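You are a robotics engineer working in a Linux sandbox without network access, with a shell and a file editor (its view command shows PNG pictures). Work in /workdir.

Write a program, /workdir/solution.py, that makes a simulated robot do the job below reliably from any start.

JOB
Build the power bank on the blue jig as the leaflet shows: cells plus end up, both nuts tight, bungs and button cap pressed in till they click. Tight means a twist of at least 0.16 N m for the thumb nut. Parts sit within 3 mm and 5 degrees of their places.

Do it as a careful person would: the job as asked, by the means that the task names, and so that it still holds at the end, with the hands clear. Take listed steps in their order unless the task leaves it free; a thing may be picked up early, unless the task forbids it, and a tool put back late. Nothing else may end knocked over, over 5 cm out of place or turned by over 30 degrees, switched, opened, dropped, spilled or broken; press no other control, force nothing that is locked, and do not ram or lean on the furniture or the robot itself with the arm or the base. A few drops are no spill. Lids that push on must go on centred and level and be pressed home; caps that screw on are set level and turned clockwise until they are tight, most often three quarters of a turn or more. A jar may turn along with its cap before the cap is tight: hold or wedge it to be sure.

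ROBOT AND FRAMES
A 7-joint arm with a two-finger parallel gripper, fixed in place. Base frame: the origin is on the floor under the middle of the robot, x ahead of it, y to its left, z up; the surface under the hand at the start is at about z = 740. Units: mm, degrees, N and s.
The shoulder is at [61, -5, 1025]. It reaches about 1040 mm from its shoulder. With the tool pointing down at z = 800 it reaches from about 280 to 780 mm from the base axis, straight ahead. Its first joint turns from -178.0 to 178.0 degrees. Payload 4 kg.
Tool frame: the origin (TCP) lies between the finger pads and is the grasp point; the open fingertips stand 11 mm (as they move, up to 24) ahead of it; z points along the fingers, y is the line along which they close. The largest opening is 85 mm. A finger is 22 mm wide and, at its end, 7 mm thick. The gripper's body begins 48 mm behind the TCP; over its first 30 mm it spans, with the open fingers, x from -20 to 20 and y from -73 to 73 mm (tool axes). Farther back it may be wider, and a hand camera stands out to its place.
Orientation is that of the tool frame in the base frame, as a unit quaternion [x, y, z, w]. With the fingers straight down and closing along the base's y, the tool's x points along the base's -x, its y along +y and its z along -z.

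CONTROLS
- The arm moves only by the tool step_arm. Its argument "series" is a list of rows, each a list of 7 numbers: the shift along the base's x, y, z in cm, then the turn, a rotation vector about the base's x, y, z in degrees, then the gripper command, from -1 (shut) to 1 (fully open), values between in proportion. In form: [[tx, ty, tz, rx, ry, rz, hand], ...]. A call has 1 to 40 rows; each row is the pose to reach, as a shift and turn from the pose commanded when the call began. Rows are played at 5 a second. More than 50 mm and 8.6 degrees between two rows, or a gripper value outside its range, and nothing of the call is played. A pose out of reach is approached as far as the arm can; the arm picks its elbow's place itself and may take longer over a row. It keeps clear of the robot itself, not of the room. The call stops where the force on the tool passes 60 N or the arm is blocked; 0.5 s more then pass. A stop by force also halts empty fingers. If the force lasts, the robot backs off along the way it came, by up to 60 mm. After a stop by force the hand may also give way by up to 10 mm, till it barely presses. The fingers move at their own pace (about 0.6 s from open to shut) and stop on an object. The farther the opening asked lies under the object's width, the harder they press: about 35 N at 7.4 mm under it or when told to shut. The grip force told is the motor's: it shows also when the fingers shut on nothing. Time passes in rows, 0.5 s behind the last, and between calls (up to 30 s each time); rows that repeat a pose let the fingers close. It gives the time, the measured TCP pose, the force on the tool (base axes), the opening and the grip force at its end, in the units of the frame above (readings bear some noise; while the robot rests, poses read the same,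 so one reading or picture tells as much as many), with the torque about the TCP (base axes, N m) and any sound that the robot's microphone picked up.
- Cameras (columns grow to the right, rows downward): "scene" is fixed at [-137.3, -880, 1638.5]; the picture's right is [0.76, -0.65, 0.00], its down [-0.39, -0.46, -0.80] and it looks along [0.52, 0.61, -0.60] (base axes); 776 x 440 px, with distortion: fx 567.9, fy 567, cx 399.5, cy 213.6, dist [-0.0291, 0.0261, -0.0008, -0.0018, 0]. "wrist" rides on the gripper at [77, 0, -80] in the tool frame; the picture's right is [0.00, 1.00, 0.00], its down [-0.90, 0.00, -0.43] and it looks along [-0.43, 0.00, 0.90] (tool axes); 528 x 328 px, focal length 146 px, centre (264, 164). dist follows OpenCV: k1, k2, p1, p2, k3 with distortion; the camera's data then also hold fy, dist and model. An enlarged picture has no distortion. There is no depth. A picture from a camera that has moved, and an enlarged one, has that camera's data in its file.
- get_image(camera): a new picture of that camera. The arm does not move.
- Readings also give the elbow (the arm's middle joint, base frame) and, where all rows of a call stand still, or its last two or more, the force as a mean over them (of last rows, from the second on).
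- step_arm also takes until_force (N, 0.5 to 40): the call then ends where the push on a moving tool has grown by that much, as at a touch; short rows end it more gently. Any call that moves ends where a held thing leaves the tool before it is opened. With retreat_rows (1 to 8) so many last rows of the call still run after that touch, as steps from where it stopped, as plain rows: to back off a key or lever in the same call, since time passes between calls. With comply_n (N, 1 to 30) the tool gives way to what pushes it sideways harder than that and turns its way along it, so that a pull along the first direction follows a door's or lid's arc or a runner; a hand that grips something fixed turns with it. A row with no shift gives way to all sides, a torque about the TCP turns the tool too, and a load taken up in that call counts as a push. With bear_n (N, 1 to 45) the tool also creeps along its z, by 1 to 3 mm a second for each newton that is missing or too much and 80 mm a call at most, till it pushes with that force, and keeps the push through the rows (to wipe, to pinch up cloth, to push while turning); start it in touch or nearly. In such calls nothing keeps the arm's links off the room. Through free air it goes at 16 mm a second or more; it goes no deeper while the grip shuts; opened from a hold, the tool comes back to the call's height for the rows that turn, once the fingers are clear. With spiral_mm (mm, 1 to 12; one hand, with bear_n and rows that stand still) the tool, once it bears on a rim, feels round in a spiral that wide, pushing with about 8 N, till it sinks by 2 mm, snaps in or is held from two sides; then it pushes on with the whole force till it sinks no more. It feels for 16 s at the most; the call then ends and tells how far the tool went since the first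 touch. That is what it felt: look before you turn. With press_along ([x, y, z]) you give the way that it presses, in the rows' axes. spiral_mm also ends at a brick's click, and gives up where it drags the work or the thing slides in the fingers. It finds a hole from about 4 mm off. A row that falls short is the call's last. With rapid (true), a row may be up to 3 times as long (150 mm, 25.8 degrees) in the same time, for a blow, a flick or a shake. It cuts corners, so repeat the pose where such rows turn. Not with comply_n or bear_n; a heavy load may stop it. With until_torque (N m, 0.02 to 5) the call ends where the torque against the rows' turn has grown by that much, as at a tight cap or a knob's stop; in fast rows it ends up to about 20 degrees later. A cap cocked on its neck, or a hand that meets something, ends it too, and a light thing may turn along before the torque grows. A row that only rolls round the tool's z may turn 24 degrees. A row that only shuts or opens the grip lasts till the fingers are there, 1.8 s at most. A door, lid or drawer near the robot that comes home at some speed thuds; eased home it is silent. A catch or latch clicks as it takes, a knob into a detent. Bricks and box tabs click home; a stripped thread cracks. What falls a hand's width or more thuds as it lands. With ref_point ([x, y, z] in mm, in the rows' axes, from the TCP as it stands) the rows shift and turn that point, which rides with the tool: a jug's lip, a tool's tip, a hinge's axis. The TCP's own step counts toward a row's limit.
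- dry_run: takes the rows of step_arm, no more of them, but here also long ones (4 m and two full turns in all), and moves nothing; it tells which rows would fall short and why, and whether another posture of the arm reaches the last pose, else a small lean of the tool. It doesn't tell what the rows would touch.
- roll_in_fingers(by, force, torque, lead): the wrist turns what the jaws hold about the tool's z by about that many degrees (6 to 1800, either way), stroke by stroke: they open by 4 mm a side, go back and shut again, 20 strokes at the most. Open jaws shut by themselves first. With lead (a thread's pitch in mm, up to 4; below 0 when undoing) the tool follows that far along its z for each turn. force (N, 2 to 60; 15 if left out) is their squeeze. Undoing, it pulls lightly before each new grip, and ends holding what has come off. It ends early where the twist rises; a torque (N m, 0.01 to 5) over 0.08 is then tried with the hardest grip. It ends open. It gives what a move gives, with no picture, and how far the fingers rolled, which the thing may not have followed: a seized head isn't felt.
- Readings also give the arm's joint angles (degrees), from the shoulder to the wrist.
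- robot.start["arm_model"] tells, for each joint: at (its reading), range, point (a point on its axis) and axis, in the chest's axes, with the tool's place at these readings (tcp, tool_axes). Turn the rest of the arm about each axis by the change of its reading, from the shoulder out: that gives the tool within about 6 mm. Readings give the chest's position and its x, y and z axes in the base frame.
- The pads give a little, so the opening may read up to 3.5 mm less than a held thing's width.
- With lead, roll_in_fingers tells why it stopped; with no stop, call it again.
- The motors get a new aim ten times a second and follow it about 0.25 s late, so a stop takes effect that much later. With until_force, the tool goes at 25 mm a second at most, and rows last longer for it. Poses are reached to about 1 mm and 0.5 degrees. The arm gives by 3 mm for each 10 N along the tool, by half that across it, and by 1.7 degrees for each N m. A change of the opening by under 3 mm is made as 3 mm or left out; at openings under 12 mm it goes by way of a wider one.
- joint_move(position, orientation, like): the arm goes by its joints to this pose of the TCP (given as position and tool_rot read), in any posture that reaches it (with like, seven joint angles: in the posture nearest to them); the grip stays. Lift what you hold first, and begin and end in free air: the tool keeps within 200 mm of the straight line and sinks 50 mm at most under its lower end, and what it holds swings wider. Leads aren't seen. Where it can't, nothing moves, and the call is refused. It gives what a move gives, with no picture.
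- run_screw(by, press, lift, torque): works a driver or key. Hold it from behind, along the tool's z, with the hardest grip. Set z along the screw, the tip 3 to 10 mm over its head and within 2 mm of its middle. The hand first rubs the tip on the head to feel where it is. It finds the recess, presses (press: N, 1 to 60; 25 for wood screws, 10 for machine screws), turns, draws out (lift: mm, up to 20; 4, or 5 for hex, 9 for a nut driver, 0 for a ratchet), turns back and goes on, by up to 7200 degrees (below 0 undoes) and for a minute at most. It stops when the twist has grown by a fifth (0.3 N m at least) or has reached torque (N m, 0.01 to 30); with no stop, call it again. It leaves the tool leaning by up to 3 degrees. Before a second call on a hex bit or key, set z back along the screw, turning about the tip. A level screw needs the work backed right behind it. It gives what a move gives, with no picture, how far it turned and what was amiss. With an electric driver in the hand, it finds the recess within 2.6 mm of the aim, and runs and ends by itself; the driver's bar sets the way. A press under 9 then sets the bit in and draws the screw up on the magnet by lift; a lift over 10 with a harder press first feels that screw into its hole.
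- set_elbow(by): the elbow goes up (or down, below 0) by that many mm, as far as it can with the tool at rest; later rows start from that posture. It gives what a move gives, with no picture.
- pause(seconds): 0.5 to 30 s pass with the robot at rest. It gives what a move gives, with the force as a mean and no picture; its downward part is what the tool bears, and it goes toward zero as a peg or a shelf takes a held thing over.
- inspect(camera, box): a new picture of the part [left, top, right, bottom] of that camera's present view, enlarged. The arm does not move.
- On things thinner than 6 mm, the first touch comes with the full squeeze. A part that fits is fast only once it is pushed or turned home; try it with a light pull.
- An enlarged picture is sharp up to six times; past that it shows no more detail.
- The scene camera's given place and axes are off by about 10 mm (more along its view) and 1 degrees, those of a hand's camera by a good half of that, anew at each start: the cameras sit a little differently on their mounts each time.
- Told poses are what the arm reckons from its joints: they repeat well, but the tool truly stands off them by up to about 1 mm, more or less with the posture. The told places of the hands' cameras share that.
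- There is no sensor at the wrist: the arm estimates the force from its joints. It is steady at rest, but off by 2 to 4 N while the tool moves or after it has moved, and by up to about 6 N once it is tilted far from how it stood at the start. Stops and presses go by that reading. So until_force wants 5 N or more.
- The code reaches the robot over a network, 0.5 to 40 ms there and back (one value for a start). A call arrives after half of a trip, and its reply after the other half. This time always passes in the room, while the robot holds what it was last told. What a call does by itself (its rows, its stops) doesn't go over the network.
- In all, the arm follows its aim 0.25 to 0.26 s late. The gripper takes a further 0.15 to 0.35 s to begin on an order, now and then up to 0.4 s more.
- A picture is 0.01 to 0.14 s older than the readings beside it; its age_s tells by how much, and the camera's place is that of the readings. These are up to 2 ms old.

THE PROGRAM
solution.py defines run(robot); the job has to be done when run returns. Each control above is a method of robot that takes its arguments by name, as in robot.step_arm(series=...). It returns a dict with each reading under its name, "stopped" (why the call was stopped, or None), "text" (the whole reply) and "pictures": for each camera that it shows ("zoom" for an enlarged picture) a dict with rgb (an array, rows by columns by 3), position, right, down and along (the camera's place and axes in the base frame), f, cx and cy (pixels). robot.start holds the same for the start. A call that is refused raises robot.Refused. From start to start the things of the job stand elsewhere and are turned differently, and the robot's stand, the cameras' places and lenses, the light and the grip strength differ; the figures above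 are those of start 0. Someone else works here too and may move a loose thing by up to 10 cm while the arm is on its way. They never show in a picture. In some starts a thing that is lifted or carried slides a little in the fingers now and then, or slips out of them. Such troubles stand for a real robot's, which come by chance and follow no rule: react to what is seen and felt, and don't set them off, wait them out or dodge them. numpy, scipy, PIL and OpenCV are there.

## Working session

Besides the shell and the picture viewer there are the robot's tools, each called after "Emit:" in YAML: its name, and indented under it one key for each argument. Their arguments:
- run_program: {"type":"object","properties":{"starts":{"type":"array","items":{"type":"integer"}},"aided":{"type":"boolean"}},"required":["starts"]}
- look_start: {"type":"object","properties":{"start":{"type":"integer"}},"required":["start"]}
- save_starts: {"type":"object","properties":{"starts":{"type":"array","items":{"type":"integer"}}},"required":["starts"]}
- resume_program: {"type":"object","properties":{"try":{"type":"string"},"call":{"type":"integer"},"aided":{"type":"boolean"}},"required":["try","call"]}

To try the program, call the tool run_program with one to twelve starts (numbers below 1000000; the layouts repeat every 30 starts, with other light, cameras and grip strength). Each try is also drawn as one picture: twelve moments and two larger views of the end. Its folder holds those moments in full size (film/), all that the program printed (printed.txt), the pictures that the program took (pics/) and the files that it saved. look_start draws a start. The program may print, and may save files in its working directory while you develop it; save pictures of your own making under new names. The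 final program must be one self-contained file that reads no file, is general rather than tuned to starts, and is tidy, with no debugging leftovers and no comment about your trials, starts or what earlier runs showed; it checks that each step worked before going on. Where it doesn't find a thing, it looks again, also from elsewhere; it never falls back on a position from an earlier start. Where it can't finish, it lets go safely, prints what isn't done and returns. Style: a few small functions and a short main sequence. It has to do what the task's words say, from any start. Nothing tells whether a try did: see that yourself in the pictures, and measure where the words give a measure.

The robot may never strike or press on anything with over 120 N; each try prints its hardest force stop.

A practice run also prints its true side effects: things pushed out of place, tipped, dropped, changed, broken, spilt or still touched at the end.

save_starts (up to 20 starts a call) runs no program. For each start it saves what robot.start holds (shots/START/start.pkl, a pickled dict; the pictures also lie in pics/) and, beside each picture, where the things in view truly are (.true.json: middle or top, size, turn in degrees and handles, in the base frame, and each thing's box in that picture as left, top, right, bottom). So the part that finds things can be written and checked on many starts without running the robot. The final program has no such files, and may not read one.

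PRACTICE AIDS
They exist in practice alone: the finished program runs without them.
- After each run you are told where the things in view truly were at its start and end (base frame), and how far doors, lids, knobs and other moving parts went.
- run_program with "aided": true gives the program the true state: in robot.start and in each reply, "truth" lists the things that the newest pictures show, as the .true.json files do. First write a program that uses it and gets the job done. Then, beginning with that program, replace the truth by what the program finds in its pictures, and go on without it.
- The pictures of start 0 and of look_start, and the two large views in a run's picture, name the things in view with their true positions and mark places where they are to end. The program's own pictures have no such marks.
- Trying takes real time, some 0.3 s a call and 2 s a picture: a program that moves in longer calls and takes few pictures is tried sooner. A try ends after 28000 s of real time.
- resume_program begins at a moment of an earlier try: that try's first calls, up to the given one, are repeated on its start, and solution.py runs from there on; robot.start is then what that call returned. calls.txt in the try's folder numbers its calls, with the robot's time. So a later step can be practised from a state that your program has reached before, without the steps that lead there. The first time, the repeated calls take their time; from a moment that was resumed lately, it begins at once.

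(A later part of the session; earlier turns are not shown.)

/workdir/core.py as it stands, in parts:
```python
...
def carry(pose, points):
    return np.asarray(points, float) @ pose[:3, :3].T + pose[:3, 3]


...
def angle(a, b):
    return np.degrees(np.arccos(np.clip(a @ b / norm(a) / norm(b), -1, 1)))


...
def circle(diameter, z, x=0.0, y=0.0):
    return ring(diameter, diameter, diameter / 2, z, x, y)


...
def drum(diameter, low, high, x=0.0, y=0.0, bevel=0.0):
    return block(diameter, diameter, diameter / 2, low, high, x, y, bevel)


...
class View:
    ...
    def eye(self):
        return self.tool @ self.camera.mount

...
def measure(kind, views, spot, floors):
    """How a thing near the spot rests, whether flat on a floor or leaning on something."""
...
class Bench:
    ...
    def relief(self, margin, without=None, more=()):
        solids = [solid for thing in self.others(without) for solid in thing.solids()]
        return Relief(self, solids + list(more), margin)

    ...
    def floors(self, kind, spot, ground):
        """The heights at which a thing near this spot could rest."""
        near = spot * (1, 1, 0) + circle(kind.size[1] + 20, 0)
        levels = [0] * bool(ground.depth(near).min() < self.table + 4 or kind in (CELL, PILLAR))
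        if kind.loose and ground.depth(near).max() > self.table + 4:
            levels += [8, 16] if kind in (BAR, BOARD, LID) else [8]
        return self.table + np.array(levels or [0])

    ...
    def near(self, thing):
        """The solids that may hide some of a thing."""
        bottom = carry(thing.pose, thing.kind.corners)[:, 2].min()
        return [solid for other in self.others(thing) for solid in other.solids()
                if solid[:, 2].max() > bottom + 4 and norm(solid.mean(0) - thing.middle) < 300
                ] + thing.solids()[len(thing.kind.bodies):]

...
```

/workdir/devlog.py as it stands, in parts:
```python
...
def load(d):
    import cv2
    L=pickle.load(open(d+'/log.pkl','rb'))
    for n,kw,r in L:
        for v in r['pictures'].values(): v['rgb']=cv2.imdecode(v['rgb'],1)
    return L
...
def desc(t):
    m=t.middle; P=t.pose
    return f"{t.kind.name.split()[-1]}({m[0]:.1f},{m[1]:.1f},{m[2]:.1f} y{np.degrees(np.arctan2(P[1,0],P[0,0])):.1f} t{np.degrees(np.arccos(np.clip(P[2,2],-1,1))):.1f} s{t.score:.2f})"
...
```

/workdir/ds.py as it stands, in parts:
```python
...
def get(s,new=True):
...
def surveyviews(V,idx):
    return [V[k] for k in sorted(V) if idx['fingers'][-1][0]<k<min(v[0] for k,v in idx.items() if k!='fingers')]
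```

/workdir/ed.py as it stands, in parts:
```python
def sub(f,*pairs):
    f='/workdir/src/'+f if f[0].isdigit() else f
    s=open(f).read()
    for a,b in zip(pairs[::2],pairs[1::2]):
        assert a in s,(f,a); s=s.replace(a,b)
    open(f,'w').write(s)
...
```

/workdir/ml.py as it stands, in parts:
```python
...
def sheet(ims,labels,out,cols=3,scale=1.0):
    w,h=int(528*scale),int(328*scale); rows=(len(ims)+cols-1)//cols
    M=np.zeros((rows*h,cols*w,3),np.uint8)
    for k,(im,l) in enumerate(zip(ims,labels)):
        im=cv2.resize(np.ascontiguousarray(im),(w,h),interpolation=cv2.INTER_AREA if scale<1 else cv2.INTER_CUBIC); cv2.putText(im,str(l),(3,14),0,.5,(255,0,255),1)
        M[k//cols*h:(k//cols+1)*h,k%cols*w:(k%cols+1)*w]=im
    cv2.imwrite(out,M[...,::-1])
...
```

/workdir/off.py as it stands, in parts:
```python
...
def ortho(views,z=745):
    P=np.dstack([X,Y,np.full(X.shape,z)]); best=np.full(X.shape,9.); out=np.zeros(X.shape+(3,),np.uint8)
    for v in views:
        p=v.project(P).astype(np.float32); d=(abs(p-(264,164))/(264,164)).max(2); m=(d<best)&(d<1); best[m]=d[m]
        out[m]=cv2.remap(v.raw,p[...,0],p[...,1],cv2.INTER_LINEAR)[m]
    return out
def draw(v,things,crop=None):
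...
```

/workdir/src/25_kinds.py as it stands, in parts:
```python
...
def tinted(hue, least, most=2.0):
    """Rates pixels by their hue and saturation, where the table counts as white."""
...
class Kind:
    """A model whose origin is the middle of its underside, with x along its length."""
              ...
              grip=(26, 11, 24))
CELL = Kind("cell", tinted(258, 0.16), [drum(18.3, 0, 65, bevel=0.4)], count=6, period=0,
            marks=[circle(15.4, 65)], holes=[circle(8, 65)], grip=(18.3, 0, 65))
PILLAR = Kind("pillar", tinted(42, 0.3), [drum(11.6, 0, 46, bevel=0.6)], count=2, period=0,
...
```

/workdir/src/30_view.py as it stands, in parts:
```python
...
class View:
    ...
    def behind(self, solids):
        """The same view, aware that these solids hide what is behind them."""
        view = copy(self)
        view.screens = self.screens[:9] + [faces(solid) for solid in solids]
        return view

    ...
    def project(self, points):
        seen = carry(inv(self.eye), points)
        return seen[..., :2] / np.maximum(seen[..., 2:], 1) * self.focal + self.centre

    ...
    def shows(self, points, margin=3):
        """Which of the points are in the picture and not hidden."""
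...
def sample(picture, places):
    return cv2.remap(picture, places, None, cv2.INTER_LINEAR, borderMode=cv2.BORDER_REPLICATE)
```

```bash
cd /workdir && cat src/60_plan.py src/70_work.py
```

```text
# ---------------------------------------------------------------- choosing a grip

@dataclass
class Plan:
    cost: float
    width: float
    play: float        # how much wider than the part the fingers open
    grasp: np.ndarray  # the tool as it takes the part
    held: np.ndarray   # the part in the tool frame
    goal: np.ndarray   # where the part is to go
    drop: float        # how far above that the fingers have to let go


def pinches(kind, moving_only):
    """Ways to pinch a part: a frame at the top of the line of contact with y across the part,
    the width there, the line's length, how far beside the line a pad still holds, and a cost."""
    width, low, high = kind.grip
    if kind.size[0] > 100:
        return [(frame((x, 0, high)), width, high - low, 1, abs(x) / 40) for x in (0, 19, 45)]
    ways = [(frame((0, 0, high)), width, high - low, 1.5 if kind.period else -1, 0)]
    if kind.period:
        ways.append((frame((0, 0, high), (0, 0, 90)), kind.size[0], high - low, 3, 0.5))
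    if moving_only and kind.size[2] < 30:
        ways.append((frame(kind.middle, (90, 0, 0)) @ frame((0, 0, 2)), kind.size[2], 4, 1.5, 1.5))
    return ways


def holds(width, length, beside, slants):
    """Poses of the tool relative to a pinch's frame, each with a cost, the cheapest first."""
    line, found = np.linspace(0, length, 40), []
    for slant, aside, back in product(slants, (0, 2, -2, 4, -4, 6, -6, 8, -8),
                                      (17, 14, 11, 9.5, 8, 7, 6, 5, 4, 3)):
        across = aside - line * np.sin(np.radians(slant))
        behind = back - line * np.cos(np.radians(slant))
        inside = np.minimum(11 - abs(across), np.minimum(behind, 36 - behind)) + beside
        firmness = min(1, np.clip(inside / 4, 0, 1).mean() * max(1, length / 13))
        if firmness > 0.15:
            found.append((4 * (1 - firmness) + abs(slant) / 25 + abs(aside) / 8 + back / 200,
                          slant, (-aside, 0, back - fingertips(width))))
    for cost, slant, place in sorted(found):
        yield cost, tool_pose((0, 0, 0), 0, slant) @ frame(place)


def easiest(tools, extra, width, part, reliefs, drop, most):
    """Of these tool poses the one with most room, if it costs under `most`: its cost, its index,
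    the fingers' play, and how far it has to stay up. The camera should see the point `part`."""
    load, lean = strain(tools), np.degrees(np.arccos(np.clip(-tools[:, 2, 2], -1, 1)))
    costs = extra + 2 * load + lean / 40 + 3 * abs(tools[:, 2, 1]) + abs(twist(tools)) / 400
    costs[(load >= 1) | (lean > 62) | (abs(tools[:, 2, 1]) > 0.6)] = np.inf
    sight = np.linspace(MOUNT[:3, 3], part, 30)[:-6]
    costs += [3 * np.mean(reliefs[1].depth(carry(tool, sight)) > 0) for tool in tools]
    best = None
    for k, play in product(np.argsort(costs)[:24], (11, 6)):
        cost = costs[k] + (11 - play) / 5
        if cost < most:
            points = hand_points(width, width + play)
            if reliefs[0].depth(carry(tools[k], points[:900:3])).max() > drop:
                continue
            points = carry(tools[k], points)
            rise = max(0, reliefs[0].depth(points).max() + 0.7)
            cost += rise / 6 + np.mean(reliefs[1].depth(points + rise * UP) > 0) * 12
            if rise <= drop and cost < most:
                most, best = cost, (cost, k, play, rise)
    return best


def plan_grip(bench, thing, goals, steepest, drop, moving_only=False):
    """The best way to take a thing so that it can be let go at one of the goals, or None."""
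    kind, twins = thing.kind, thing.kind.twins()
    extras = thing.solids()[len(kind.bodies):]
    slim = [carry(thing.pose, body * (1 - 5 / np.r_[kind.size[:2], np.inf])) for body in kind.bodies]
    there = bench.relief(1, thing), bench.relief(6, thing)
    here = bench.relief(1, thing, slim + extras), there[1]
    ends = np.array([goal @ twin for goal in goals for twin in twins])
    slants = [slant for slant in (*range(-170, 180, 10), -45, 45, -135, 135) if abs(slant) <= steepest]
    best = Plan(30, *[None] * 6)
    for pinch, width, length, beside, fee in pinches(kind, moving_only):
        rolls = (0, 9, -9, 17, -17, 25, -25) if kind in (SLEEVE, CRADLE) else (0,)
        starts = np.array([thing.pose @ twin @ pinch @ frame((0, 0, -6), (roll, 0, 0))
                           @ frame((0, 0, 6)) @ inv(pinch) for roll in rolls for twin in twins])
        fees = np.repeat(np.abs(rolls) / 5, len(twins))
        for cost, hold in holds(width, length, beside, slants):
            cost, tool = cost + fee, pinch @ hold
            if cost > best.cost - 0.2:
                break
            part, most = inv(tool)[:3, 3], best.cost - cost
            take = easiest(starts @ tool, fees, width, part, here, 0, most)
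            leave = take and easiest(ends @ tool, 0, width, part, there, drop, most - take[0])
            if leave:
                best = Plan(cost + take[0] + leave[0], width, (take[2], leave[2]),
                            starts[take[1]] @ tool, inv(tool), ends[leave[1]], leave[3])
    return best if best.width else None


# ---------------------------------------------------------------- handling parts

@dataclass
class Seat:
    """Where parts of a kind go; heights are those of their underside above the cradle's."""
    kind: Kind
    places: tuple      # along the cradle
    level: float       # when it is home
    mouth: float       # when it starts to go in
    guide: Kind        # what the camera aims it by
    fasten: object     # how it is put in
    steepest: int = 50  # how far the fingers may slant to it
    drop: float = 0.5  # how far it may slide home by itself


def take(bench, thing, plan):
    """Picks a thing up, after a last look from just above it."""
    arm = bench.arm
    say("plan", plan.cost, plan.width, plan.play, "drop", plan.drop, "tool z", plan.grasp[:3, 2], (plan.goal @ inv(plan.held))[:3, 2], "held", plan.held[:3, 3])  # DBG
    bench.travel(drawn_in(nudged(plan.grasp, 30 * UP), np.inf), opening=plan.width + plan.play[0])
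    seen = fit(thing, [bench.watch(thing)], (3, 3, 0.2, 0.1, 0.1, 3), 3)
    say("hover", desc(seen), seen.middle - thing.middle)  # DBG
    if seen.score < 0.5 * thing.score or norm(seen.middle - thing.middle) > 4:
        raise Trouble(f"the {thing.kind.name} has moved")
    grasp = seen.pose @ inv(thing.pose) @ plan.grasp
    arm.move(nudged(grasp, 22 * UP))
    if arm.lower(grasp, 0, force=8) > 1.5:
        raise Trouble(f"the fingers met something by the {thing.kind.name}")
    arm.move(opening=plan.width - 9, rest=3)
    say("grip", arm.opening, arm.reply["grip_force"], arm.reply["wrist_force"])  # DBG
    if not -4 < arm.opening - plan.width < 1.5:
        arm.move(opening=plan.width + plan.play[0], rest=3)
        raise Trouble(f"the {thing.kind.name} was not gripped")
    thing.held = nudged(plan.held, shift_between(arm.pose, grasp) @ grasp[:3, :3] * (1, 0, 1))
    if arm.move(nudged(arm.aim, 22 * UP), step=6, rest=0):
        raise Trouble(f"the {thing.kind.name} did not come up")


def bring(bench, thing, goal):
    """Carries the held thing to a pose and measures where it sits in the fingers."""
    arm = bench.arm
    bench.travel(goal @ inv(thing.held), np.vstack(Thing(thing.kind, thing.held).solids()))
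    thing.pose, axes = arm.pose @ thing.held, arm.pose[:3, :3]
    view = bench.watch(thing)
    seen = fit(thing, [view], (0.7, 0.3, 0.7, 0.1, 0.3, 0.1), 1.5, axes)
    slid = fit(thing, [view], (3, 0.3, 3, 0.1, 8, 0.1), 6, axes)
    for one in (seen, slid):  # DBG
        say("held", one.score, "shift", (one.middle - thing.middle) @ axes, "turn", turn_between(thing.pose, one.pose) @ axes, arm.opening)  # DBG
    if slid.score > seen.score + 0.08:
        seen = slid
    if not arm.gripping:
        raise Trouble(f"the {thing.kind.name} has left the fingers")
    if seen.score > 0.2:
        thing.pose, thing.held = seen.pose, inv(arm.pose) @ seen.pose
    return view


def let_go(arm, thing, plan):
    thing.pose, thing.held = arm.pose @ thing.held, None
    arm.move(opening=plan.width + plan.play[1], rest=3)
    arm.move(nudged(arm.aim, 30 * UP), step=8)


def set_down(bench, thing, plan):
    """Puts the held thing down on the table."""
    arm = bench.arm
    bring(bench, thing, nudged(plan.goal, 12 * UP))
    tool = plan.goal @ inv(thing.held)
    arm.move(nudged(tool, 6 * UP))
    arm.move(nudged(tool, UP * (arm.lower(tool, 1, -3) + 0.3)))
    let_go(arm, thing, plan)


def turn_over(bench, thing):
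    """A plan to move a thing to a clear spot: upright if that can be done, else as it can."""
    spot = bench.free_spot(thing)
    for rest, _ in thing.kind.rests():
        goals = [frame(spot, (0, 0, yaw)) @ rest for yaw in range(0, 360, 30)]
        plan = plan_grip(bench, thing, goals, 180, 0.5, moving_only=True)
        if plan:
            return plan
    raise Trouble(f"there is no way to grip the {thing.kind.name}")


def recover(bench, thing, plan):
    """Frees the hand after a failed step; what it still holds is put down on the table."""
    arm = bench.arm
    thing.failures += 1
    if thing.held is not None and arm.gripping:
        spot, tool = bench.free_spot(thing), plan.goal @ inv(thing.held)
        plan.goal = nudged(plan.goal, spot - plan.goal[:3, 3], UP * (bearing(spot) - bearing(tool[:3, 3])))
        plan.goal[2, 3] += bench.table - carry(plan.goal, thing.kind.corners)[:, 2].min()
        try:
            return set_down(bench, thing, plan)
        except Trouble:
            if arm.gripping:
                raise
    if thing.held is not None:
        thing.pose, thing.held = frame((*(arm.pose @ thing.held)[:2, 3], bench.table)), None
    arm.move(drawn_in(nudged(arm.aim, 30 * UP), np.inf), step=8)


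# ---------------------------------------------------------------- building

def aim(bench, thing, plan, seat):
    """Brings the part over its seat; returns the tool's pose with the part home."""
    over, long = UP * (seat.mouth - seat.level + 8), seat.guide is ROD and thing.kind.size[0] > 100
    view = bring(bench, thing, nudged(plan.goal, over + 30 * long * plan.goal[:3, 1]))
    if seat.guide is ROD:
        along = bench.built(CRADLE)[0].pose[:3, 0]
        places = [plan.goal[:3, 3] - UP * seat.level + x * long * along for x in RODS]
        guide = Thing(ROD, frame(min(places, key=lambda place: norm(place - view.eye[:3, 3]))))
    else:
        guide = next(other for other in bench.things if other.kind is seat.guide)
    hiders = thing.solids() + [solid for other in bench.built(LID) + bench.built(SLEEVE) for solid in other.solids()]
    view = view.behind(hiders if seat.guide is ROD else bench.near(guide))
    seen = fit(guide, [view], (0.7, 0.7, 0.1, 0.01, 0.01, 0.01), 2)
    say("guide", desc(seen), seen.middle - guide.middle)  # DBG
    tool = nudged(plan.goal, (seen.middle - guide.middle) * (seen.score > 0.3)) @ inv(thing.held)
    bench.arm.move(nudged(tool, over - 3 * UP), step=10, rest=2)
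    return tool


def feel_in(arm, tool, mouth, end, enough):
    """Lowers a part through the mouth of its seat toward `end`, and tries again round about
    while it is held up higher than `enough`."""
    height = arm.lower(tool, mouth, end)
    for k in range(1, 31):
        if not arm.gripping:
            break
        if height < enough:
            return
        beside = nudged(tool, carry(frame(turn=UP * 137.5 * k), (0.42 * np.sqrt(k), 0, 0)))
        arm.move(nudged(arm.aim, 2 * UP), nudged(beside, UP * (height + 2)), rest=0)
        height = arm.lower(beside, height, end)
    raise Trouble("the part did not go in")


def slide_in(arm, tool, depth, drop):
    feel_in(arm, tool, depth, drop if drop > 0.5 else -3, drop + 3)


def screw_on(arm, tool, depth, _):
    """Slips a nut over the rod's tip and turns it until it is down and tight."""
    feel_in(arm, tool, depth, 0, depth - 3.5)
    for _ in range(8):
        reply = arm.note(arm.robot.roll_in_fingers(by=1800, force=15, torque=0.25, lead=0.8))
        say("roll", shift_between(tool, arm.pose), reply["text"].split("elbow")[-1].replace("\n", " | "))  # DBG
        if "torque asked" in (reply["stopped"] or "") and shift_between(tool, arm.pose)[2] < 3:
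            return
    raise Trouble("the nut did not get tight")


def press_in(arm, tool, depth, _):
    """Sets a stem into its hole and presses until it clicks."""
    arm.sounds.clear()
    for _ in range(3):
        feel_in(arm, tool, depth, -3, depth - 2.5)
        arm.move(rest=10, bear_n=35, spiral_mm=1, press_along=[0, 0, -1])
        say("press", shift_between(tool, arm.pose), arm.reply["text"].split("z of:")[-1].replace("\n", " | "))  # DBG
        if "snap" in str(arm.sounds):
            return
        arm.move(nudged(tool, UP * (depth + 4)), step=3)
    raise Trouble("the part did not click")


SEATS = (Seat(CRADLE, (0,), 0, 9, JIG, slide_in),
         Seat(CELL, POCKETS, 5, 24, CRADLE, slide_in, drop=8),
         Seat(PILLAR, RODS, 24, 120, ROD, slide_in, drop=25),
         Seat(BAR, (0,), 70, 120, ROD, slide_in),
         Seat(SPACER, RODS, 79, 120, ROD, slide_in, drop=25),
         Seat(BOARD, (0,), 88, 120, ROD, slide_in),
         Seat(SLEEVE, (0,), 10, 120, ROD, slide_in),
         Seat(LID, (0,), 101, 120, ROD, slide_in),
         Seat(NUT, RODS, 109, 120, ROD, screw_on, steepest=0),
         Seat(CAP, (0,), 102.5, 109, LID, press_in, steepest=0),
         Seat(BUNG, SLOTS, 102, 109, LID, press_in, steepest=0))


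def install(bench, seat, goal):
    """Fetches a part and builds it in at the goal."""
    for _ in range(10):
        thing, plan = bench.locate(seat.kind), None
        try:
            plan = plan_grip(bench, thing, [goal], seat.steepest, seat.drop)
            if plan:
                take(bench, thing, plan)
                seat.fasten(bench.arm, aim(bench, thing, plan, seat), seat.mouth - seat.level, plan.drop)
                let_go(bench.arm, thing, plan)
                thing.pose, thing.seated = goal, True
                return thing
            plan = turn_over(bench, thing)
            take(bench, thing, plan)
            set_down(bench, thing, plan)
        except Trouble as trouble:
            print(f"{seat.kind.name}: {trouble}; trying again")
            say("TROUBLE", trouble)  # DBG
            recover(bench, thing, plan)
    raise Trouble(f"a {seat.kind.name} could not be built in")


def build(bench):
    for seat in SEATS:
        for x in seat.places[len(bench.built(seat.kind)):]:
            say("=====", seat.kind.name, x)  # DBG
            base = bench.built(CRADLE)[0].pose if bench.built(CRADLE) else bench.jig.pose @ frame((0, 0, 12))
            thing = install(bench, seat, base @ frame((x, 0, seat.level)))
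            if seat.kind is CRADLE:
                views = [bench.glance(thing.middle, 220, 260, turned, 25) for turned in (-60, 0, 60)]
                thing.pose = fit(thing, views, (2, 2, 0.1, 0.01, 0.01, 1)).pose
                say("cradle", desc(thing), inv(bench.jig.pose) @ thing.pose[:, 3])  # DBG
            checkpoint(bench, seat, x)  # DBG


def run(robot):
    arm = Arm(robot)
    bench = Bench(arm)
    try:
        arm.unwind()
        bench.find_jig()
        bench.take_stock()
        checkpoint(bench, None, 0)  # DBG
        build(bench)
        print("Done.")
    except (Trouble, robot.Refused) as trouble:
        print("Not done:", trouble)
    arm.move(drawn_in(nudged(arm.aim, 100 * UP), np.inf))
```

```bash
cd /workdir && cat build.py dev_solution.py devlog.py resume.py ed.py off.py ds.py t_meas.py t_plan.py tt.sh vs.py src/05_dbg.py collect.py; ls runs shots
```

```text
"""Concatenates src/*.py into core.py (development module)."""
import glob
src=''.join(open(f).read() for f in sorted(glob.glob('/workdir/src/*.py')))
open('/workdir/core.py','w').write(src.rstrip()+'\n')
print(len(src.splitlines()),'lines')
import sys,os,time,pickle,traceback
sys.path.insert(0,'/workdir')
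import devlog, core, cv2
cv2.setNumThreads(1)
def run(robot):
    r=devlog.Logged(robot)
    try:
        if robot.start['time_s']<1: core.run(r)
        else:
            import resume; resume.run(r)
    except Exception: traceback.print_exc(file=sys.stdout)
    finally: r.save()
"""Development wrapper: records every call and reply."""
import pickle, os, time, numpy as np
class Logged:
    def __init__(self, robot):
        CURRENT[0]=self; self._r=robot; self.start=robot.start; self.Refused=robot.Refused; self.log=[('start',{},robot.start)]; self.t0=time.time()
    def __getattr__(self,name):
        f=getattr(self._r,name)
        def call(**kw):
            r=f(**kw); self.log.append((name,kw,r)); return r
        return call
    def save(self):
        import cv2
        out=[]
        for n,kw,r in self.log:
            r=dict(r); r['pictures']={k:{**v,'rgb':cv2.imencode('.png',v['rgb'])[1]} for k,v in r.get('pictures',{}).items()}
            out.append((n,kw,r))
        pickle.dump(out,open('log.pkl','wb'))
        print('real time',round(time.time()-self.t0),'calls',len(out),'pics',sum(len(r['pictures']) for _,_,r in out))
def load(d):
    import cv2
    L=pickle.load(open(d+'/log.pkl','rb'))
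    for n,kw,r in L:
        for v in r['pictures'].values(): v['rgb']=cv2.imdecode(v['rgb'],1)
    return L
CURRENT=[None]; SHOWN=[]
def say(*a):
    n=len(CURRENT[0].log)-1 if CURRENT[0] else 0
    s=f'[{n}] '+' '.join(str(np.round(x,2).tolist()) if isinstance(x,(np.ndarray,float,list,tuple)) else str(x) for x in a)
    if CURRENT[0]: open('trace.txt','a').write(s+'\n')
    else: print(s)
def desc(t):
    m=t.middle; P=t.pose
    return f"{t.kind.name.split()[-1]}({m[0]:.1f},{m[1]:.1f},{m[2]:.1f} y{np.degrees(np.arctan2(P[1,0],P[0,0])):.1f} t{np.degrees(np.arccos(np.clip(P[2,2],-1,1))):.1f} s{t.score:.2f})"
def show(view,*things):
    """Draws the things (first green, last magenta) on the view."""
    import cv2
    if not CURRENT[0]: return
    im=np.clip(view.rgb,0,255).astype(np.uint8)
    for t,col in zip(things,[(0,255,0),(255,0,255)][-len(things):]):
        P=view.outline(t.kind,t.pose,110)[0]@t.pose[:3,:3].T+t.pose[:3,3]
        for p in view.project(P[view.shows(P)]): cv2.circle(im,tuple((p*16).astype(int)),10,col,-1,cv2.LINE_AA,4)
    n=len(CURRENT[0].log)-1; SHOWN.append(n); k=SHOWN.count(n)
    cv2.imwrite(f'v{n:04d}_{k}.jpg',im[...,::-1])
def checkpoint(bench,seat,x):
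    if not CURRENT[0]: return
    n=len(CURRENT[0].log)-1
    try: D=pickle.load(open('checkpoints.pkl','rb'))
    except Exception: D={}
    D[n]=dict(things=[(t.kind.name,t.pose,t.score,t.seated) for t in bench.things],mount=bench.camera.mount,white=bench.camera.white,table=bench.table,area=bench.area,asked=bench.arm.asked,done=(seat.kind.name if seat else None,x))
    pickle.dump(D,open('checkpoints.pkl','wb')); say('checkpoint',n)
"""Continues from a checkpoint named in /workdir/resume.txt: '<run dir> <call>'."""
import pickle, core as C, devlog
KINDS={k.name:k for k in vars(C).values() if isinstance(k,C.Kind)}
def restore(robot):
    d,n=open('/workdir/resume.txt').read().split()[:2]
    S=pickle.load(open(f'/workdir/runs/{d}/checkpoints.pkl','rb'))[int(n)]
    arm=C.Arm(robot); b=C.Bench(arm); arm.asked=S['asked']
    b.things=[C.Thing(KINDS[k],p,s,z) for k,p,s,z in S['things']]; b.jig=b.things[0]
    b.table,b.area,b.camera.mount,b.camera.white=S['table'],S['area'],S['mount'],S['white']
    return b
def run(robot):
    b=restore(robot)
    try: C.build(b)
    except (C.Trouble,robot.Refused) as t: print('Not done:',t)
    b.arm.move(C.drawn_in(C.nudged(b.arm.aim,100*C.UP),1e9))
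def sub(f,*pairs):
    f='/workdir/src/'+f if f[0].isdigit() else f
    s=open(f).read()
    for a,b in zip(pairs[::2],pairs[1::2]):
        assert a in s,(f,a); s=s.replace(a,b)
    open(f,'w').write(s)
def between(f,a,b,new):
    f='/workdir/src/'+f if f[0].isdigit() else f
    s=open(f).read(); i=s.index(a); j=s.index(b,i) if b else len(s)
    open(f,'w').write(s[:i]+new+s[j:])
"""Offline helpers: rebuild views from a logged run."""
import glob,types,numpy as np,cv2
from devlog import load
from ml import sheet
import core as C
def replay(d):
    L=load(d); robot=types.SimpleNamespace(start=L[0][2]); arm=C.Arm(robot); cam=C.Camera(arm); out={}
    for i,(n,kw,r) in enumerate(L):
        if 'position' in r: arm.note(r)
        if 'zoom' in r['pictures'] and kw.get('camera')=='wrist': out[i]=C.View(cam,r['pictures']['zoom']); out[i].i=i; out[i].raw=r['pictures']['zoom']['rgb']
    return cam,out
def survey(s):
    cam,v=replay(glob.glob(f'/workdir/runs/01[12]_start{s}')[0]); v=list(v.values()); return cam,v[:15],v[15:]
X,Y=np.mgrid[1000:150:-1,780:-700:-1]
def ortho(views,z=745):
    P=np.dstack([X,Y,np.full(X.shape,z)]); best=np.full(X.shape,9.); out=np.zeros(X.shape+(3,),np.uint8)
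    for v in views:
        p=v.project(P).astype(np.float32); d=(abs(p-(264,164))/(264,164)).max(2); m=(d<best)&(d<1); best[m]=d[m]
        out[m]=cv2.remap(v.raw,p[...,0],p[...,1],cv2.INTER_LINEAR)[m]
    return out
def draw(v,things,crop=None):
    im=v.raw.copy()
    for t in things:
        if (C.carry(C.inv(v.eye),t.middle)[2]<20): continue
        P,n,rim=v.outline(t.kind,t.pose,90); P=C.carry(t.pose,P)
        for p in v.project(P[v.shows(P)]): cv2.circle(im,tuple((p*16).astype(int)),6,(255,0,255),-1,cv2.LINE_AA,4)
    if crop:
        c=v.project(things[0].middle); im=cv2.getRectSubPix(im,(crop,crop*328//528),tuple(map(float,c)))
    return im
def desc(t): 
    m=t.middle; return f"{t.kind.name[-6:]}({m[0]:.1f},{m[1]:.1f},{m[2]:.1f}) yaw{C.heading(t.pose[:3,0]):.1f} tilt{C.angle(t.pose[:3,2],C.UP):.0f} s{t.score:.2f}"
def calibrated(s):
    cam,vs,cs=survey(s)
    cam.white=np.median(np.vstack([v.rgb[::8,::8].reshape(-1,3) for v in vs]),0).astype(np.float32)
    p=next(C.spots(C.JIG,vs,np.array([(400,-300),(700,400)]),750,[])); jig=C.search(C.JIG,[v for v in vs if v.shows(p[None],-30)[0]],p,40,[740])
    near=[v for v in vs if v.shows(jig.middle[None],-30)[0]]
    jig=C.calibrate(cam,jig,cs+near)
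    return cam,vs,cs,jig
def bench_of(s):
    cam,vs,cs,jig=calibrated(s); b=C.Bench(cam.arm); b.camera=cam; jig.pose[2,3]=740; b.jig=jig; b.things=[jig]; b.area=jig.middle[:2]+C.TABLE
    return b,vs
KINDS={k.name:k for k in vars(C).values() if isinstance(k,C.Kind)}
def known(s):
    import pickle
    b,vs=bench_of(s); b.things=[C.Thing(KINDS[n],p,sc) for n,p,sc in pickle.load(open(f'/tmp/things{s}.pkl','rb'))]; b.jig=b.things[0]; return b,vs
def bench_at(run,n=None):
    """The bench as at a checkpoint, and all views of the run by call number."""
    import pickle
    d=sorted(glob.glob('/workdir/runs/'+run+'*'))[0]; cam,V=replay(d); D=pickle.load(open(d+'/checkpoints.pkl','rb')); S=D[n or min(D)]
    b=C.Bench(cam.arm); b.camera=cam; b.things=[C.Thing(KINDS[k],p,s,z) for k,p,s,z in S['things']]; b.jig=b.things[0]
    b.table,b.area,cam.mount,cam.white=S['table'],S['area'],S['mount'],S['white']
    return b,V
"""The dataset of run 020 with the new calibration."""
import sys,pickle,json; sys.path.insert(0,'/workdir')
from off import *
from numpy.linalg import norm
np.set_printoptions(precision=2,suppress=True,linewidth=170)
S=(3,6,7,8,9,11,13,14,16,18)
def get(s,new=True):
    b,V=bench_at(f'020_start{s}'); idx=pickle.load(open(f'runs/020_start{s}/idx.pkl','rb'))
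    old=b.camera.mount; n=sorted(V); sc=b.jig.score
    if new:
        cam=b.camera; cam.mount=C.MOUNT; vs=[V[k] for k in n[:5]]; v=V[idx['fingers'][0][0]]
        say=C.show; C.show=lambda *a:None
        jig=C.calibrate(cam,b.jig,vs,8); f=C.align(cam,v); jig=C.calibrate(cam,jig,vs,.01); b.things[0]=b.jig=jig
        b.info=(sc,jig.score,f.score,C.shift_between(v.tool,f.pose),jig.middle)
    return b,V,idx
def truth(s):
    return json.load(open(f'shots/{s}/pics/000_scene.true.json'))['things']
if __name__=='__main__':
    ims=[]
    for s in S:
        b,V,idx=get(s); print(s,*[np.round(x,2) for x in b.info])
        if s in (3,7,13,16):
            for k,t in enumerate(b.things):
                if t.kind in (C.CAP,) or t.kind is C.BUNG and b.things[k+1].kind is C.CAP or t.kind is C.SPACER and k==len(b.things)-1:
                    for n in idx[k]: ims.append(cv2.getRectSubPix(V[n].raw,(190,190),tuple(map(float,V[n].project(t.middle)))))
    sheet(ims,['']*len(ims),'/tmp/m.png',9,0.8)
def surveyviews(V,idx):
    return [V[k] for k in sorted(V) if idx['fingers'][-1][0]<k<min(v[0] for k,v in idx.items() if k!='fingers')]
from ds import *
import time,collections
C.say=lambda *a:None
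def one(s):
    cv2.setNumThreads(1); b,V,idx=get(s); T=truth(s); out=[]
    for k,t in enumerate(b.things):
        if k in idx and (t.kind.size[0]<30 or len(sys.argv)>1) and t.score>.39:
            t0=time.time(); vs=[V[n].behind(b.near(t)) for n in idx[k]]; fl=b.floors(t.kind,t.middle,b.relief(0,t))
            m=C.measure(t.kind,vs,t.middle,fl); dt=time.time()-t0
            alt=[]
            if t.kind.size[0]<30:
                orig=t.kind.rests
                for r in list(orig()):
                    t.kind.rests=lambda leaning=False:[r]
                    a=C.search(t.kind,vs,t.middle,8,fl,2)
                    if abs(a.pose[2,2]-m.pose[2,2])>.5 or abs(a.pose[2,0])-abs(m.pose[2,0])>.5 and t.kind.period: alt.append(a.score)
                del t.kind.rests
            g=min(T,key=lambda g:norm((g['centre']-m.middle)[:2])); e=(m.middle-g['centre'])[:2]
            low=C.carry(m.pose,t.kind.corners)[:,2].min()-b.table
            out.append((t.kind.name,s,m.score,max(alt+[0]),norm(e) if norm(e)<10 else np.nan,low,C.angle(m.pose[:3,2],C.UP),dt,t.score,k))
    return out
if __name__=='__main__':
    from multiprocessing import Pool
    R=sum(Pool(2).map(one,S,1),[]); pickle.dump(R,open('/tmp/meas.pkl','wb'))
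    for name in dict.fromkeys(r[0] for r in R):
        A=np.array([r[1:] for r in R if r[0]==name]); low=(A[:,4]+4)%8-4
        print(f'{name:12s} n{len(A)} score min {A[:,1].min():.2f} med {np.median(A[:,1]):.2f} | margin min {(A[:,1]-A[:,2]).min():.2f} med {np.median(A[:,1]-A[:,2]):.2f} | err max {np.nanmax(np.r_[A[:,3],0]):.1f} low {low.mean():.1f}+-{low.std():.1f} max {abs(low).max():.1f} t{A[:,6].max():.1f}s | tilted',[(int(a[0]),int(a[8]),round(a[5]),float(round(a[1],2))) for a in A if a[5]>3 and (name!='bung' or abs((a[5]+45)%90-45)>3)])
from off import *
import time
for s in (0,2,3,7):
    b,vs=known(s); base=b.jig.pose@C.frame((0,0,12))
    for seat in C.SEATS:
        for x in seat.places:
            L=[t for t in b.things if t.kind is seat.kind and not t.seated]
            if not L: print('none',seat.kind.name); continue
            t=min(L,key=lambda t:C.norm(t.middle-C.SHOULDER)); g=base@C.frame((x,0,seat.level)); t0=time.time()
            p=C.plan_grip(b,t,[g],seat.steepest,seat.drop)
            print(s,desc(t),'->',p and f"c{p.cost:.1f} w{p.width} {p.play} d{p.drop:.1f} z{p.grasp[:3,2].round(1)} {(p.goal@C.inv(p.held))[:3,2].round(1)} h{p.held[:3,3].round(0)}",f'{time.time()-t0:.1f}s')
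            t.pose=g; t.seated=True
#!/bin/bash
# tt.sh run from-pattern count : trace with repeated 'lower' lines squeezed
f=$(ls -d runs/$1*|head -1)/trace.txt
awk -v a="$2" -v b="$3" '{n=substr($1,2)+0} n>=a&&n<=b{ if($2=="lower"){c++; if(c<=3)print; else {last=$0}} else {if(c>3)print "   ...(" c " lowers) " last; c=0; print}}' $f | cut -c1-${4:-190}
"""vs.py run cols scale names... : sheet of annotated views"""
import sys,glob,cv2
from ml import sheet
d=sorted(glob.glob('/workdir/runs/'+sys.argv[1]+'*'))[0]; F=[]
for a in sys.argv[4:]:
    lo,_,hi=a.partition('-'); F+=[f for f in sorted(glob.glob(d+'/v*.jpg')) if int(lo)<=int(f[-10:-6])<=int(hi or lo)]
sheet([cv2.imread(f)[...,::-1] for f in F],[f[-10:-4] for f in F],'/tmp/m.png',int(sys.argv[2]),float(sys.argv[3]))
from devlog import say, show, desc, checkpoint  # DBG
import sys,os,time,pickle,traceback
sys.path.insert(0,'/workdir')
import devlog, core as C, cv2, numpy as np
cv2.setNumThreads(1)
def run(robot):
    r=devlog.Logged(robot)
    try:
        arm=C.Arm(r); b=C.Bench(arm); arm.unwind(); b.find_jig()
        idx={}
        arm.move(C.tool_pose((500,0,960),0))
        for op in (85,60,35,12,85):
            arm.move(opening=op,rest=6); b.camera.look(C.carry(arm.pose,(0,0,10)),op+45); idx.setdefault('fingers',[]).append((len(r.log)-1,arm.opening))
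        b.take_stock(); C.checkpoint(b,None,0); seen={}
        for k,t in enumerate(b.things):
            if t.kind.loose:
                seen[t.kind]=seen.get(t.kind,0)+1
                if t.kind is C.CELL and seen[t.kind] not in (1,5,6): continue
                size=max(t.kind.size); d=190+0.3*size
                for lean,aside,dd in ((10,0.9*d,0),(35,0,30),(10,-0.9*d,0)):
                    b.glance(t.middle,d+dd,60+1.7*size,0,lean,aside); idx.setdefault(k,[]).append(len(r.log)-1)
        pickle.dump(idx,open('idx.pkl','wb'))
    except Exception: traceback.print_exc(file=sys.stdout)
    finally: r.save()
runs:
002_start0
003_start0
004_start0
005_start0
006_start0
008_start0
009_start0
010_start0
011_start0
011_start1
011_start2
011_start3
011_start4
011_start5
011_start6
011_start7
011_start8
011_start9
012_start10
012_start11
012_start12
012_start13
012_start14
012_start15
012_start16
012_start17
012_start18
012_start19
013_start0
014_start0
015_start0
016_start0
017_start0
018_start0
019_start1
019_start2
019_start3
019_start4
019_start5
019_start6
020_start11
020_start13
020_start14
020_start16
020_start18
020_start3
020_start6
020_start7
020_start8
020_start9

shots:
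0
1
10
11
12
13
14
15
16
17
18
19
2
3
4
5
6
7
8
9
```

View /workdir/start0/pics/000_scene.png

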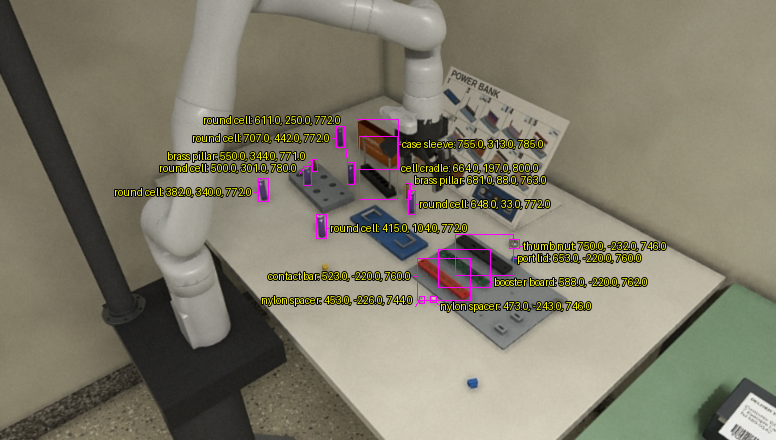

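```bash
cd /workdir && rm -f /tmp/m.png && cat ml.py && cat > /tmp/o.py <<'E'
import sys; sys.path.insert(0,'/workdir')
from ds import *
ims=[]
for s in (3,7,9,13,16,18):
    b,V,idx=get(s); ims.append(ortho(surveyviews(V,idx))[60:780,60:1380])
sheet(ims,list(map(str,(3,7,9,13,16,18))),'/tmp/m.png',2,0.62)
E
python /tmp/o.py; python - <<'E'
import json
T=json.load(open('/workdir/shots/3/pics/000_scene.true.json'))
for t in T['things']: print({k:v for k,v in t.items() if k!='box'})
E
```

```text
import sys,cv2,numpy as np
from devlog import load
def sheet(ims,labels,out,cols=3,scale=1.0):
    w,h=int(528*scale),int(328*scale); rows=(len(ims)+cols-1)//cols
    M=np.zeros((rows*h,cols*w,3),np.uint8)
    for k,(im,l) in enumerate(zip(ims,labels)):
        im=cv2.resize(np.ascontiguousarray(im),(w,h),interpolation=cv2.INTER_AREA if scale<1 else cv2.INTER_CUBIC); cv2.putText(im,str(l),(3,14),0,.5,(255,0,255),1)
        M[k//cols*h:(k//cols+1)*h,k%cols*w:(k%cols+1)*w]=im
    cv2.imwrite(out,M[...,::-1])
if __name__=='__main__':
    L=load(sys.argv[1]); idx=[int(i) for i in sys.argv[4:]]
    sheet([list(L[i][2]['pictures'].values())[0]['rgb'] for i in idx],idx,'/tmp/m.png',int(sys.argv[2]),float(sys.argv[3]))
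{'name': 'cell cradle', 'centre': [667.0, 333.0, 800.0], 'size': [158.0, 32.0, 120.0], 'yaw': -91.0, 'tilt': 0, 'foot_top_z': [740.0, 860.0]}
{'name': 'round cell', 'centre': [316.0, 323.0, 772.0], 'size': [18.0, 18.0, 65.0], 'yaw': 70.0, 'tilt': 0, 'foot_top_z': [740.0, 805.0]}
{'name': 'round cell', 'centre': [469.0, 432.0, 772.0], 'size': [18.0, 18.0, 65.0], 'yaw': -148.0, 'tilt': 0, 'foot_top_z': [740.0, 805.0]}
{'name': 'round cell', 'centre': [412.0, 244.0, 772.0], 'size': [18.0, 18.0, 65.0], 'yaw': -54.0, 'tilt': 0, 'foot_top_z': [740.0, 805.0]}
{'name': 'round cell', 'centre': [427.0, 397.0, 772.0], 'size': [18.0, 18.0, 65.0], 'yaw': -92.0, 'tilt': 0, 'foot_top_z': [740.0, 805.0]}
{'name': 'round cell', 'centre': [569.0, 360.0, 780.0], 'size': [18.0, 18.0, 65.0], 'yaw': 116.0, 'tilt': 0, 'foot_top_z': [748.0, 813.0]}
{'name': 'round cell', 'centre': [638.0, 182.0, 772.0], 'size': [18.0, 18.0, 65.0], 'yaw': -113.0, 'tilt': 0, 'foot_top_z': [740.0, 805.0]}
{'name': 'brass pillar', 'centre': [421.0, 44.0, 763.0], 'size': [12.0, 12.0, 46.0], 'yaw': 81.0, 'tilt': 0, 'foot_top_z': [740.0, 786.0]}
{'name': 'nylon spacer', 'centre': [420.0, -304.0, 744.0], 'size': [12.0, 12.0, 9.0], 'yaw': -118.0, 'tilt': 0, 'foot_top_z': [740.0, 749.0]}
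{'name': 'brass pillar', 'centre': [437.0, 158.0, 763.0], 'size': [12.0, 12.0, 46.0], 'yaw': 63.0, 'tilt': 0, 'foot_top_z': [740.0, 786.0]}
{'name': 'nylon spacer', 'centre': [434.0, -343.0, 744.0], 'size': [12.0, 12.0, 9.0], 'yaw': -89.0, 'tilt': 0, 'foot_top_z': [740.0, 749.0]}
{'name': 'contact bar', 'centre': [523.0, -120.0, 760.0], 'size': [150.0, 24.0, 9.0], 'yaw': -90.0, 'tilt': 0, 'foot_top_z': [756.0, 765.0]}
{'name': 'booster board', 'centre': [588.0, -120.0, 762.0], 'size': [150.0, 24.0, 12.0], 'yaw': -90.0, 'tilt': 0, 'foot_top_z': [756.0, 768.0]}
{'name': 'case sleeve', 'centre': [700.0, 479.0, 785.0], 'size': [158.0, 32.0, 91.0], 'yaw': 8.0, 'tilt': 0, 'foot_top_z': [740.0, 831.0]}
{'name': 'port lid', 'centre': [653.0, -120.0, 760.0], 'size': [158.0, 32.0, 8.0], 'yaw': -90.0, 'tilt': 0, 'foot_top_z': [756.0, 764.0]}
{'name': 'thumb nut', 'centre': [616.0, -362.0, 746.0], 'size': [23.0, 23.0, 12.0], 'yaw': -1.0, 'tilt': 0, 'foot_top_z': [740.0, 752.0]}
```

View /tmp/m.png

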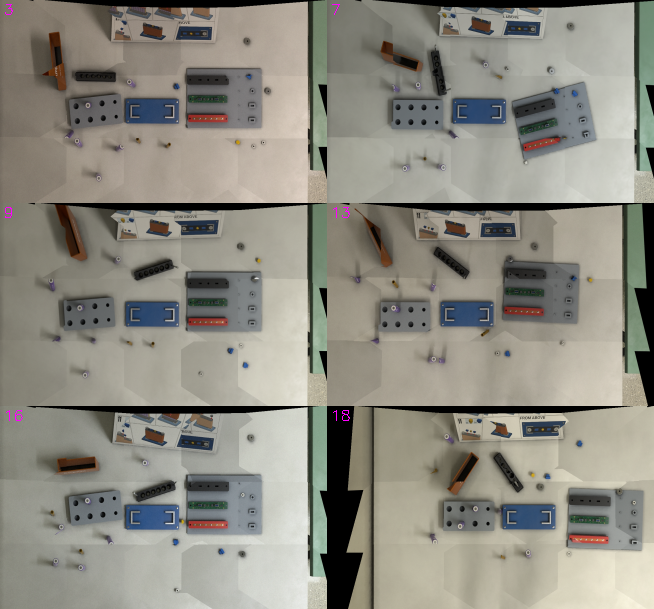

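```bash
cd /workdir && rm -f /tmp/m.png && python - <<'E'
import sys; sys.path.insert(0,'/workdir')
from ed import *
sub('25_kinds.py','''CELL = Kind("cell", tinted(258, 0.16), [drum(18.3, 0, 65, bevel=0.4)], count=6, period=0,
            marks=[circle(15.4, 65)], holes=[circle(8, 65)], grip=(18.3, 0, 65))''','''CELL = Kind("cell", tinted(258, 0.16), [drum(18.2, 0, 64.5, bevel=0.7)], count=6, period=0,
            marks=[circle(15.4, 64.6), circle(7.8, 65)], grip=(18.3, 0, 64.5))''')
E
python build.py; cat > /tmp/c.py <<'E'
import sys; sys.path.insert(0,'/workdir')
from ds import *
C.say=lambda *a:None
def vote(t,views):
    v=0; out=[]
    for view in views:
        for z,sign in ((64.6,1),(0,-1)):
            P=C.carry(t.pose,C.circle(11.5,z)); facing=sign*np.cos(np.radians(C.angle(t.pose[:3,2],view.eye[:3,3]-P[0])))
            P=P[view.shows(P)]
            if facing>0.3 and len(P)>8:
                tone=C.sample(view.tone(C.CELL),view.project(P)[None].astype(np.float32)).mean(); out.append((sign,round(float(facing),2),round(float(tone),2)))
    return out
ims=[]
for s in S:
    b,V,idx=get(s)
    for k,t in enumerate(b.things):
        if k in idx and t.kind is C.CELL:
            vs=[V[n].behind(b.near(t)) for n in idx[k]]; fl=b.floors(t.kind,t.middle,b.relief(0,t))
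            m=C.measure(t.kind,vs,t.middle,fl); print(s,k,desc(m),vote(m,vs))
            if abs(m.pose[2,2])<.995 or k==9 and s<9: ims+=[cv2.getRectSubPix(v.raw,(300,186),tuple(map(float,v.project(m.middle)))) for v in vs]
sheet(ims,['']*len(ims),'/tmp/m.png',6,0.45)
E
python /tmp/c.py
```

```text
1273 lines
3 9 cell(570.2,358.9,780.6) yaw-3.9 tilt179 s0.57 [(-1, 0.68, 0.0), (-1, 0.95, 0.0), (-1, 0.67, 0.0)]
3 13 cell(317.6,323.2,772.1) yaw13.2 tilt180 s0.58 [(-1, 0.69, 0.0), (-1, 0.96, 0.0), (-1, 0.66, 0.0)]
3 14 cell(470.7,430.9,772.2) yaw4.2 tilt0 s0.48 [(1, 0.68, 0.0), (1, 0.95, 0.0), (1, 0.66, 0.0)]
6 9 cell(420.4,331.1,772.1) yaw-0.2 tilt0 s0.66 [(1, 0.68, 0.0), (1, 0.95, 0.0), (1, 0.65, 0.0)]
6 13 cell(353.1,252.5,771.3) yaw-2.7 tilt0 s0.63 [(1, 0.68, 0.0), (1, 0.96, 0.0), (1, 0.66, 0.0)]
6 14 cell(464.9,322.7,772.0) yaw-4.9 tilt0 s0.65 [(1, 0.68, 0.0), (1, 0.96, 0.0), (1, 0.65, 0.0)]
7 9 cell(631.4,349.9,771.3) yaw2.4 tilt0 s0.39 [(1, 0.68, 0.25), (1, 0.96, 0.0), (1, 0.66, 0.0)]
7 13 cell(468.5,217.5,771.6) yaw16.1 tilt1 s0.39 [(1, 0.68, 0.18), (1, 0.95, 0.0), (1, 0.66, 0.0)]
7 14 cell(350.8,265.7,773.2) yaw-0.5 tilt0 s0.36 [(1, 0.68, 0.0), (1, 0.96, 0.08), (1, 0.65, 0.13)]
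8 9 cell(511.3,430.1,779.4) yaw-4.4 tilt180 s0.54 [(-1, 0.7, 0.0), (-1, 0.96, 0.0), (-1, 0.69, 0.0)]
8 13 cell(429.0,596.9,771.9) yaw3.0 tilt180 s0.49 [(-1, 0.7, 0.0), (-1, 0.66, 0.0), (-1, 0.69, 0.0)]
9 9 cell(572.4,388.0,779.8) yaw-4.1 tilt0 s0.55 [(1, 0.7, 0.0), (1, 0.96, 0.0), (1, 0.68, 0.0)]
9 13 cell(459.0,485.7,771.3) yaw67.0 tilt180 s0.48 [(-1, 0.69, 0.0), (-1, 0.96, 0.0), (-1, 0.68, 0.0)]
9 14 cell(452.4,342.3,771.6) yaw-16.2 tilt0 s0.58 [(1, 0.71, 0.0), (1, 0.97, 0.0), (1, 0.68, 0.0)]
11 9 cell(687.8,224.4,771.8) yaw-5.4 tilt0 s0.59 [(1, 0.68, 0.0), (1, 0.96, 0.0), (1, 0.68, 0.0)]
11 13 cell(560.9,479.8,779.8) yaw3.1 tilt0 s0.68 [(1, 0.69, 0.0), (1, 0.96, 0.0), (1, 0.68, 0.0)]
11 14 cell(457.1,249.7,772.1) yaw7.1 tilt0 s0.58 [(1, 0.68, 0.0), (1, 0.96, 0.0), (1, 0.68, 0.0)]
13 9 cell(637.7,294.4,771.6) yaw-13.7 tilt0 s0.67 [(1, 0.66, 0.0), (1, 0.96, 0.0), (1, 0.68, 0.0)]
13 13 cell(380.1,254.2,771.7) yaw2.2 tilt0 s0.71 [(1, 0.65, 0.0), (1, 0.96, 0.0), (1, 0.69, 0.0)]
13 14 cell(451.6,521.4,771.6) yaw60.3 tilt0 s0.64 [(1, 0.65, 0.0), (1, 0.96, 0.0), (1, 0.69, 0.0)]
14 9 cell(742.5,259.5,772.4) yaw-5.1 tilt0 s0.59 [(1, 0.69, 0.0), (1, 0.65, 0.0), (1, 0.67, 0.0)]
14 13 cell(631.6,486.0,772.1) yaw-9.1 tilt0 s0.60 [(1, 0.69, 0.0), (1, 0.96, 0.0), (1, 0.67, 0.0)]
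14 14 cell(511.7,329.9,779.6) yaw-4.1 tilt0 s0.67 [(1, 0.69, 0.0), (1, 0.96, 0.0), (1, 0.68, 0.0)]
16 9 cell(600.6,361.8,779.4) yaw7.8 tilt0 s0.64 [(1, 0.69, 0.0), (1, 0.95, 0.0), (1, 0.67, 0.0)]
16 13 cell(381.3,497.4,771.8) yaw2.0 tilt0 s0.61 [(1, 0.69, 0.0), (1, 0.96, 0.0), (1, 0.67, 0.0)]
16 14 cell(470.5,280.8,771.7) yaw64.5 tilt0 s0.60 [(1, 0.68, 0.0), (1, 0.96, 0.0), (1, 0.68, 0.0)]
18 8 cell(576.6,122.4,779.5) yaw3.6 tilt0 s0.70 [(1, 0.67, 0.0), (1, 0.95, 0.0), (1, 0.7, 0.0)]
18 12 cell(476.6,295.8,771.4) yaw-4.3 tilt0 s0.67 [(1, 0.68, 0.0), (1, 0.96, 0.0), (1, 0.69, 0.0)]
18 13 cell(525.3,173.6,779.5) yaw-6.8 tilt0 s0.70 [(1, 0.67, 0.0), (1, 0.95, 0.0), (1, 0.69, 0.0)]
```

View /tmp/m.png

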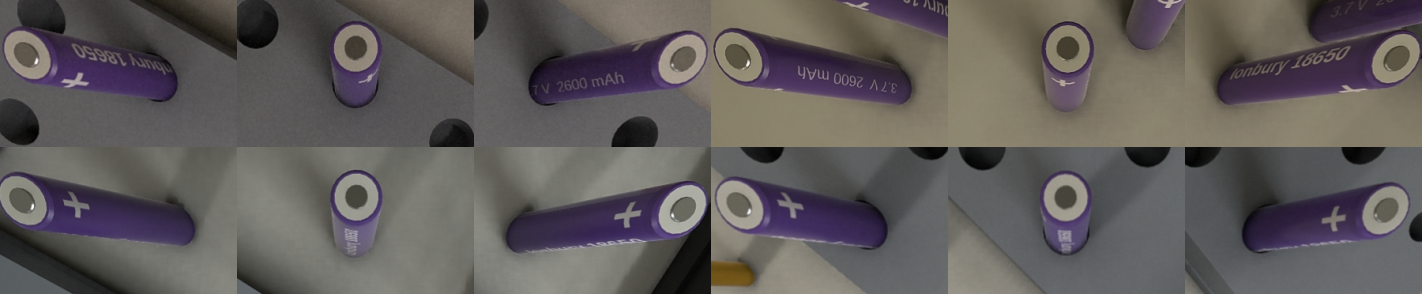

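```bash
cd /workdir && rm -f /tmp/m.png && cat > /tmp/c.py <<'E'
import sys; sys.path.insert(0,'/workdir')
from ds import *
C.say=lambda *a:None
ims=[]
for s,ks in ((7,(9,14)),(3,(14,))):
    b,V,idx=get(s); print(b.camera.white)
    for k in ks:
            t=b.things[k]
            vs=[V[n].behind(b.near(t)) for n in idx[k]]; fl=b.floors(t.kind,t.middle,b.relief(0,t))
            m=C.measure(t.kind,vs,t.middle,fl); print(s,k,desc(m))
            ims+=[draw(v,[m],300) for v in vs]
            ims+=[np.dstack([cv2.getRectSubPix(vs[0].tone(C.CELL).astype(np.float32),(300,186),tuple(map(float,vs[0].project(m.middle))))*255]*3).astype(np.uint8)]
sheet(ims,['']*len(ims),'/tmp/m.png',4,0.75)
E
python /tmp/c.py
```

```text
[154.07 155.2  146.11]
7 9 cell(631.4,349.9,771.3) yaw2.4 tilt0 s0.39
7 14 cell(350.8,265.7,773.2) yaw-0.5 tilt0 s0.36
[143.62 134.38 123.54]
3 14 cell(470.7,430.9,772.2) yaw4.2 tilt0 s0.48
```

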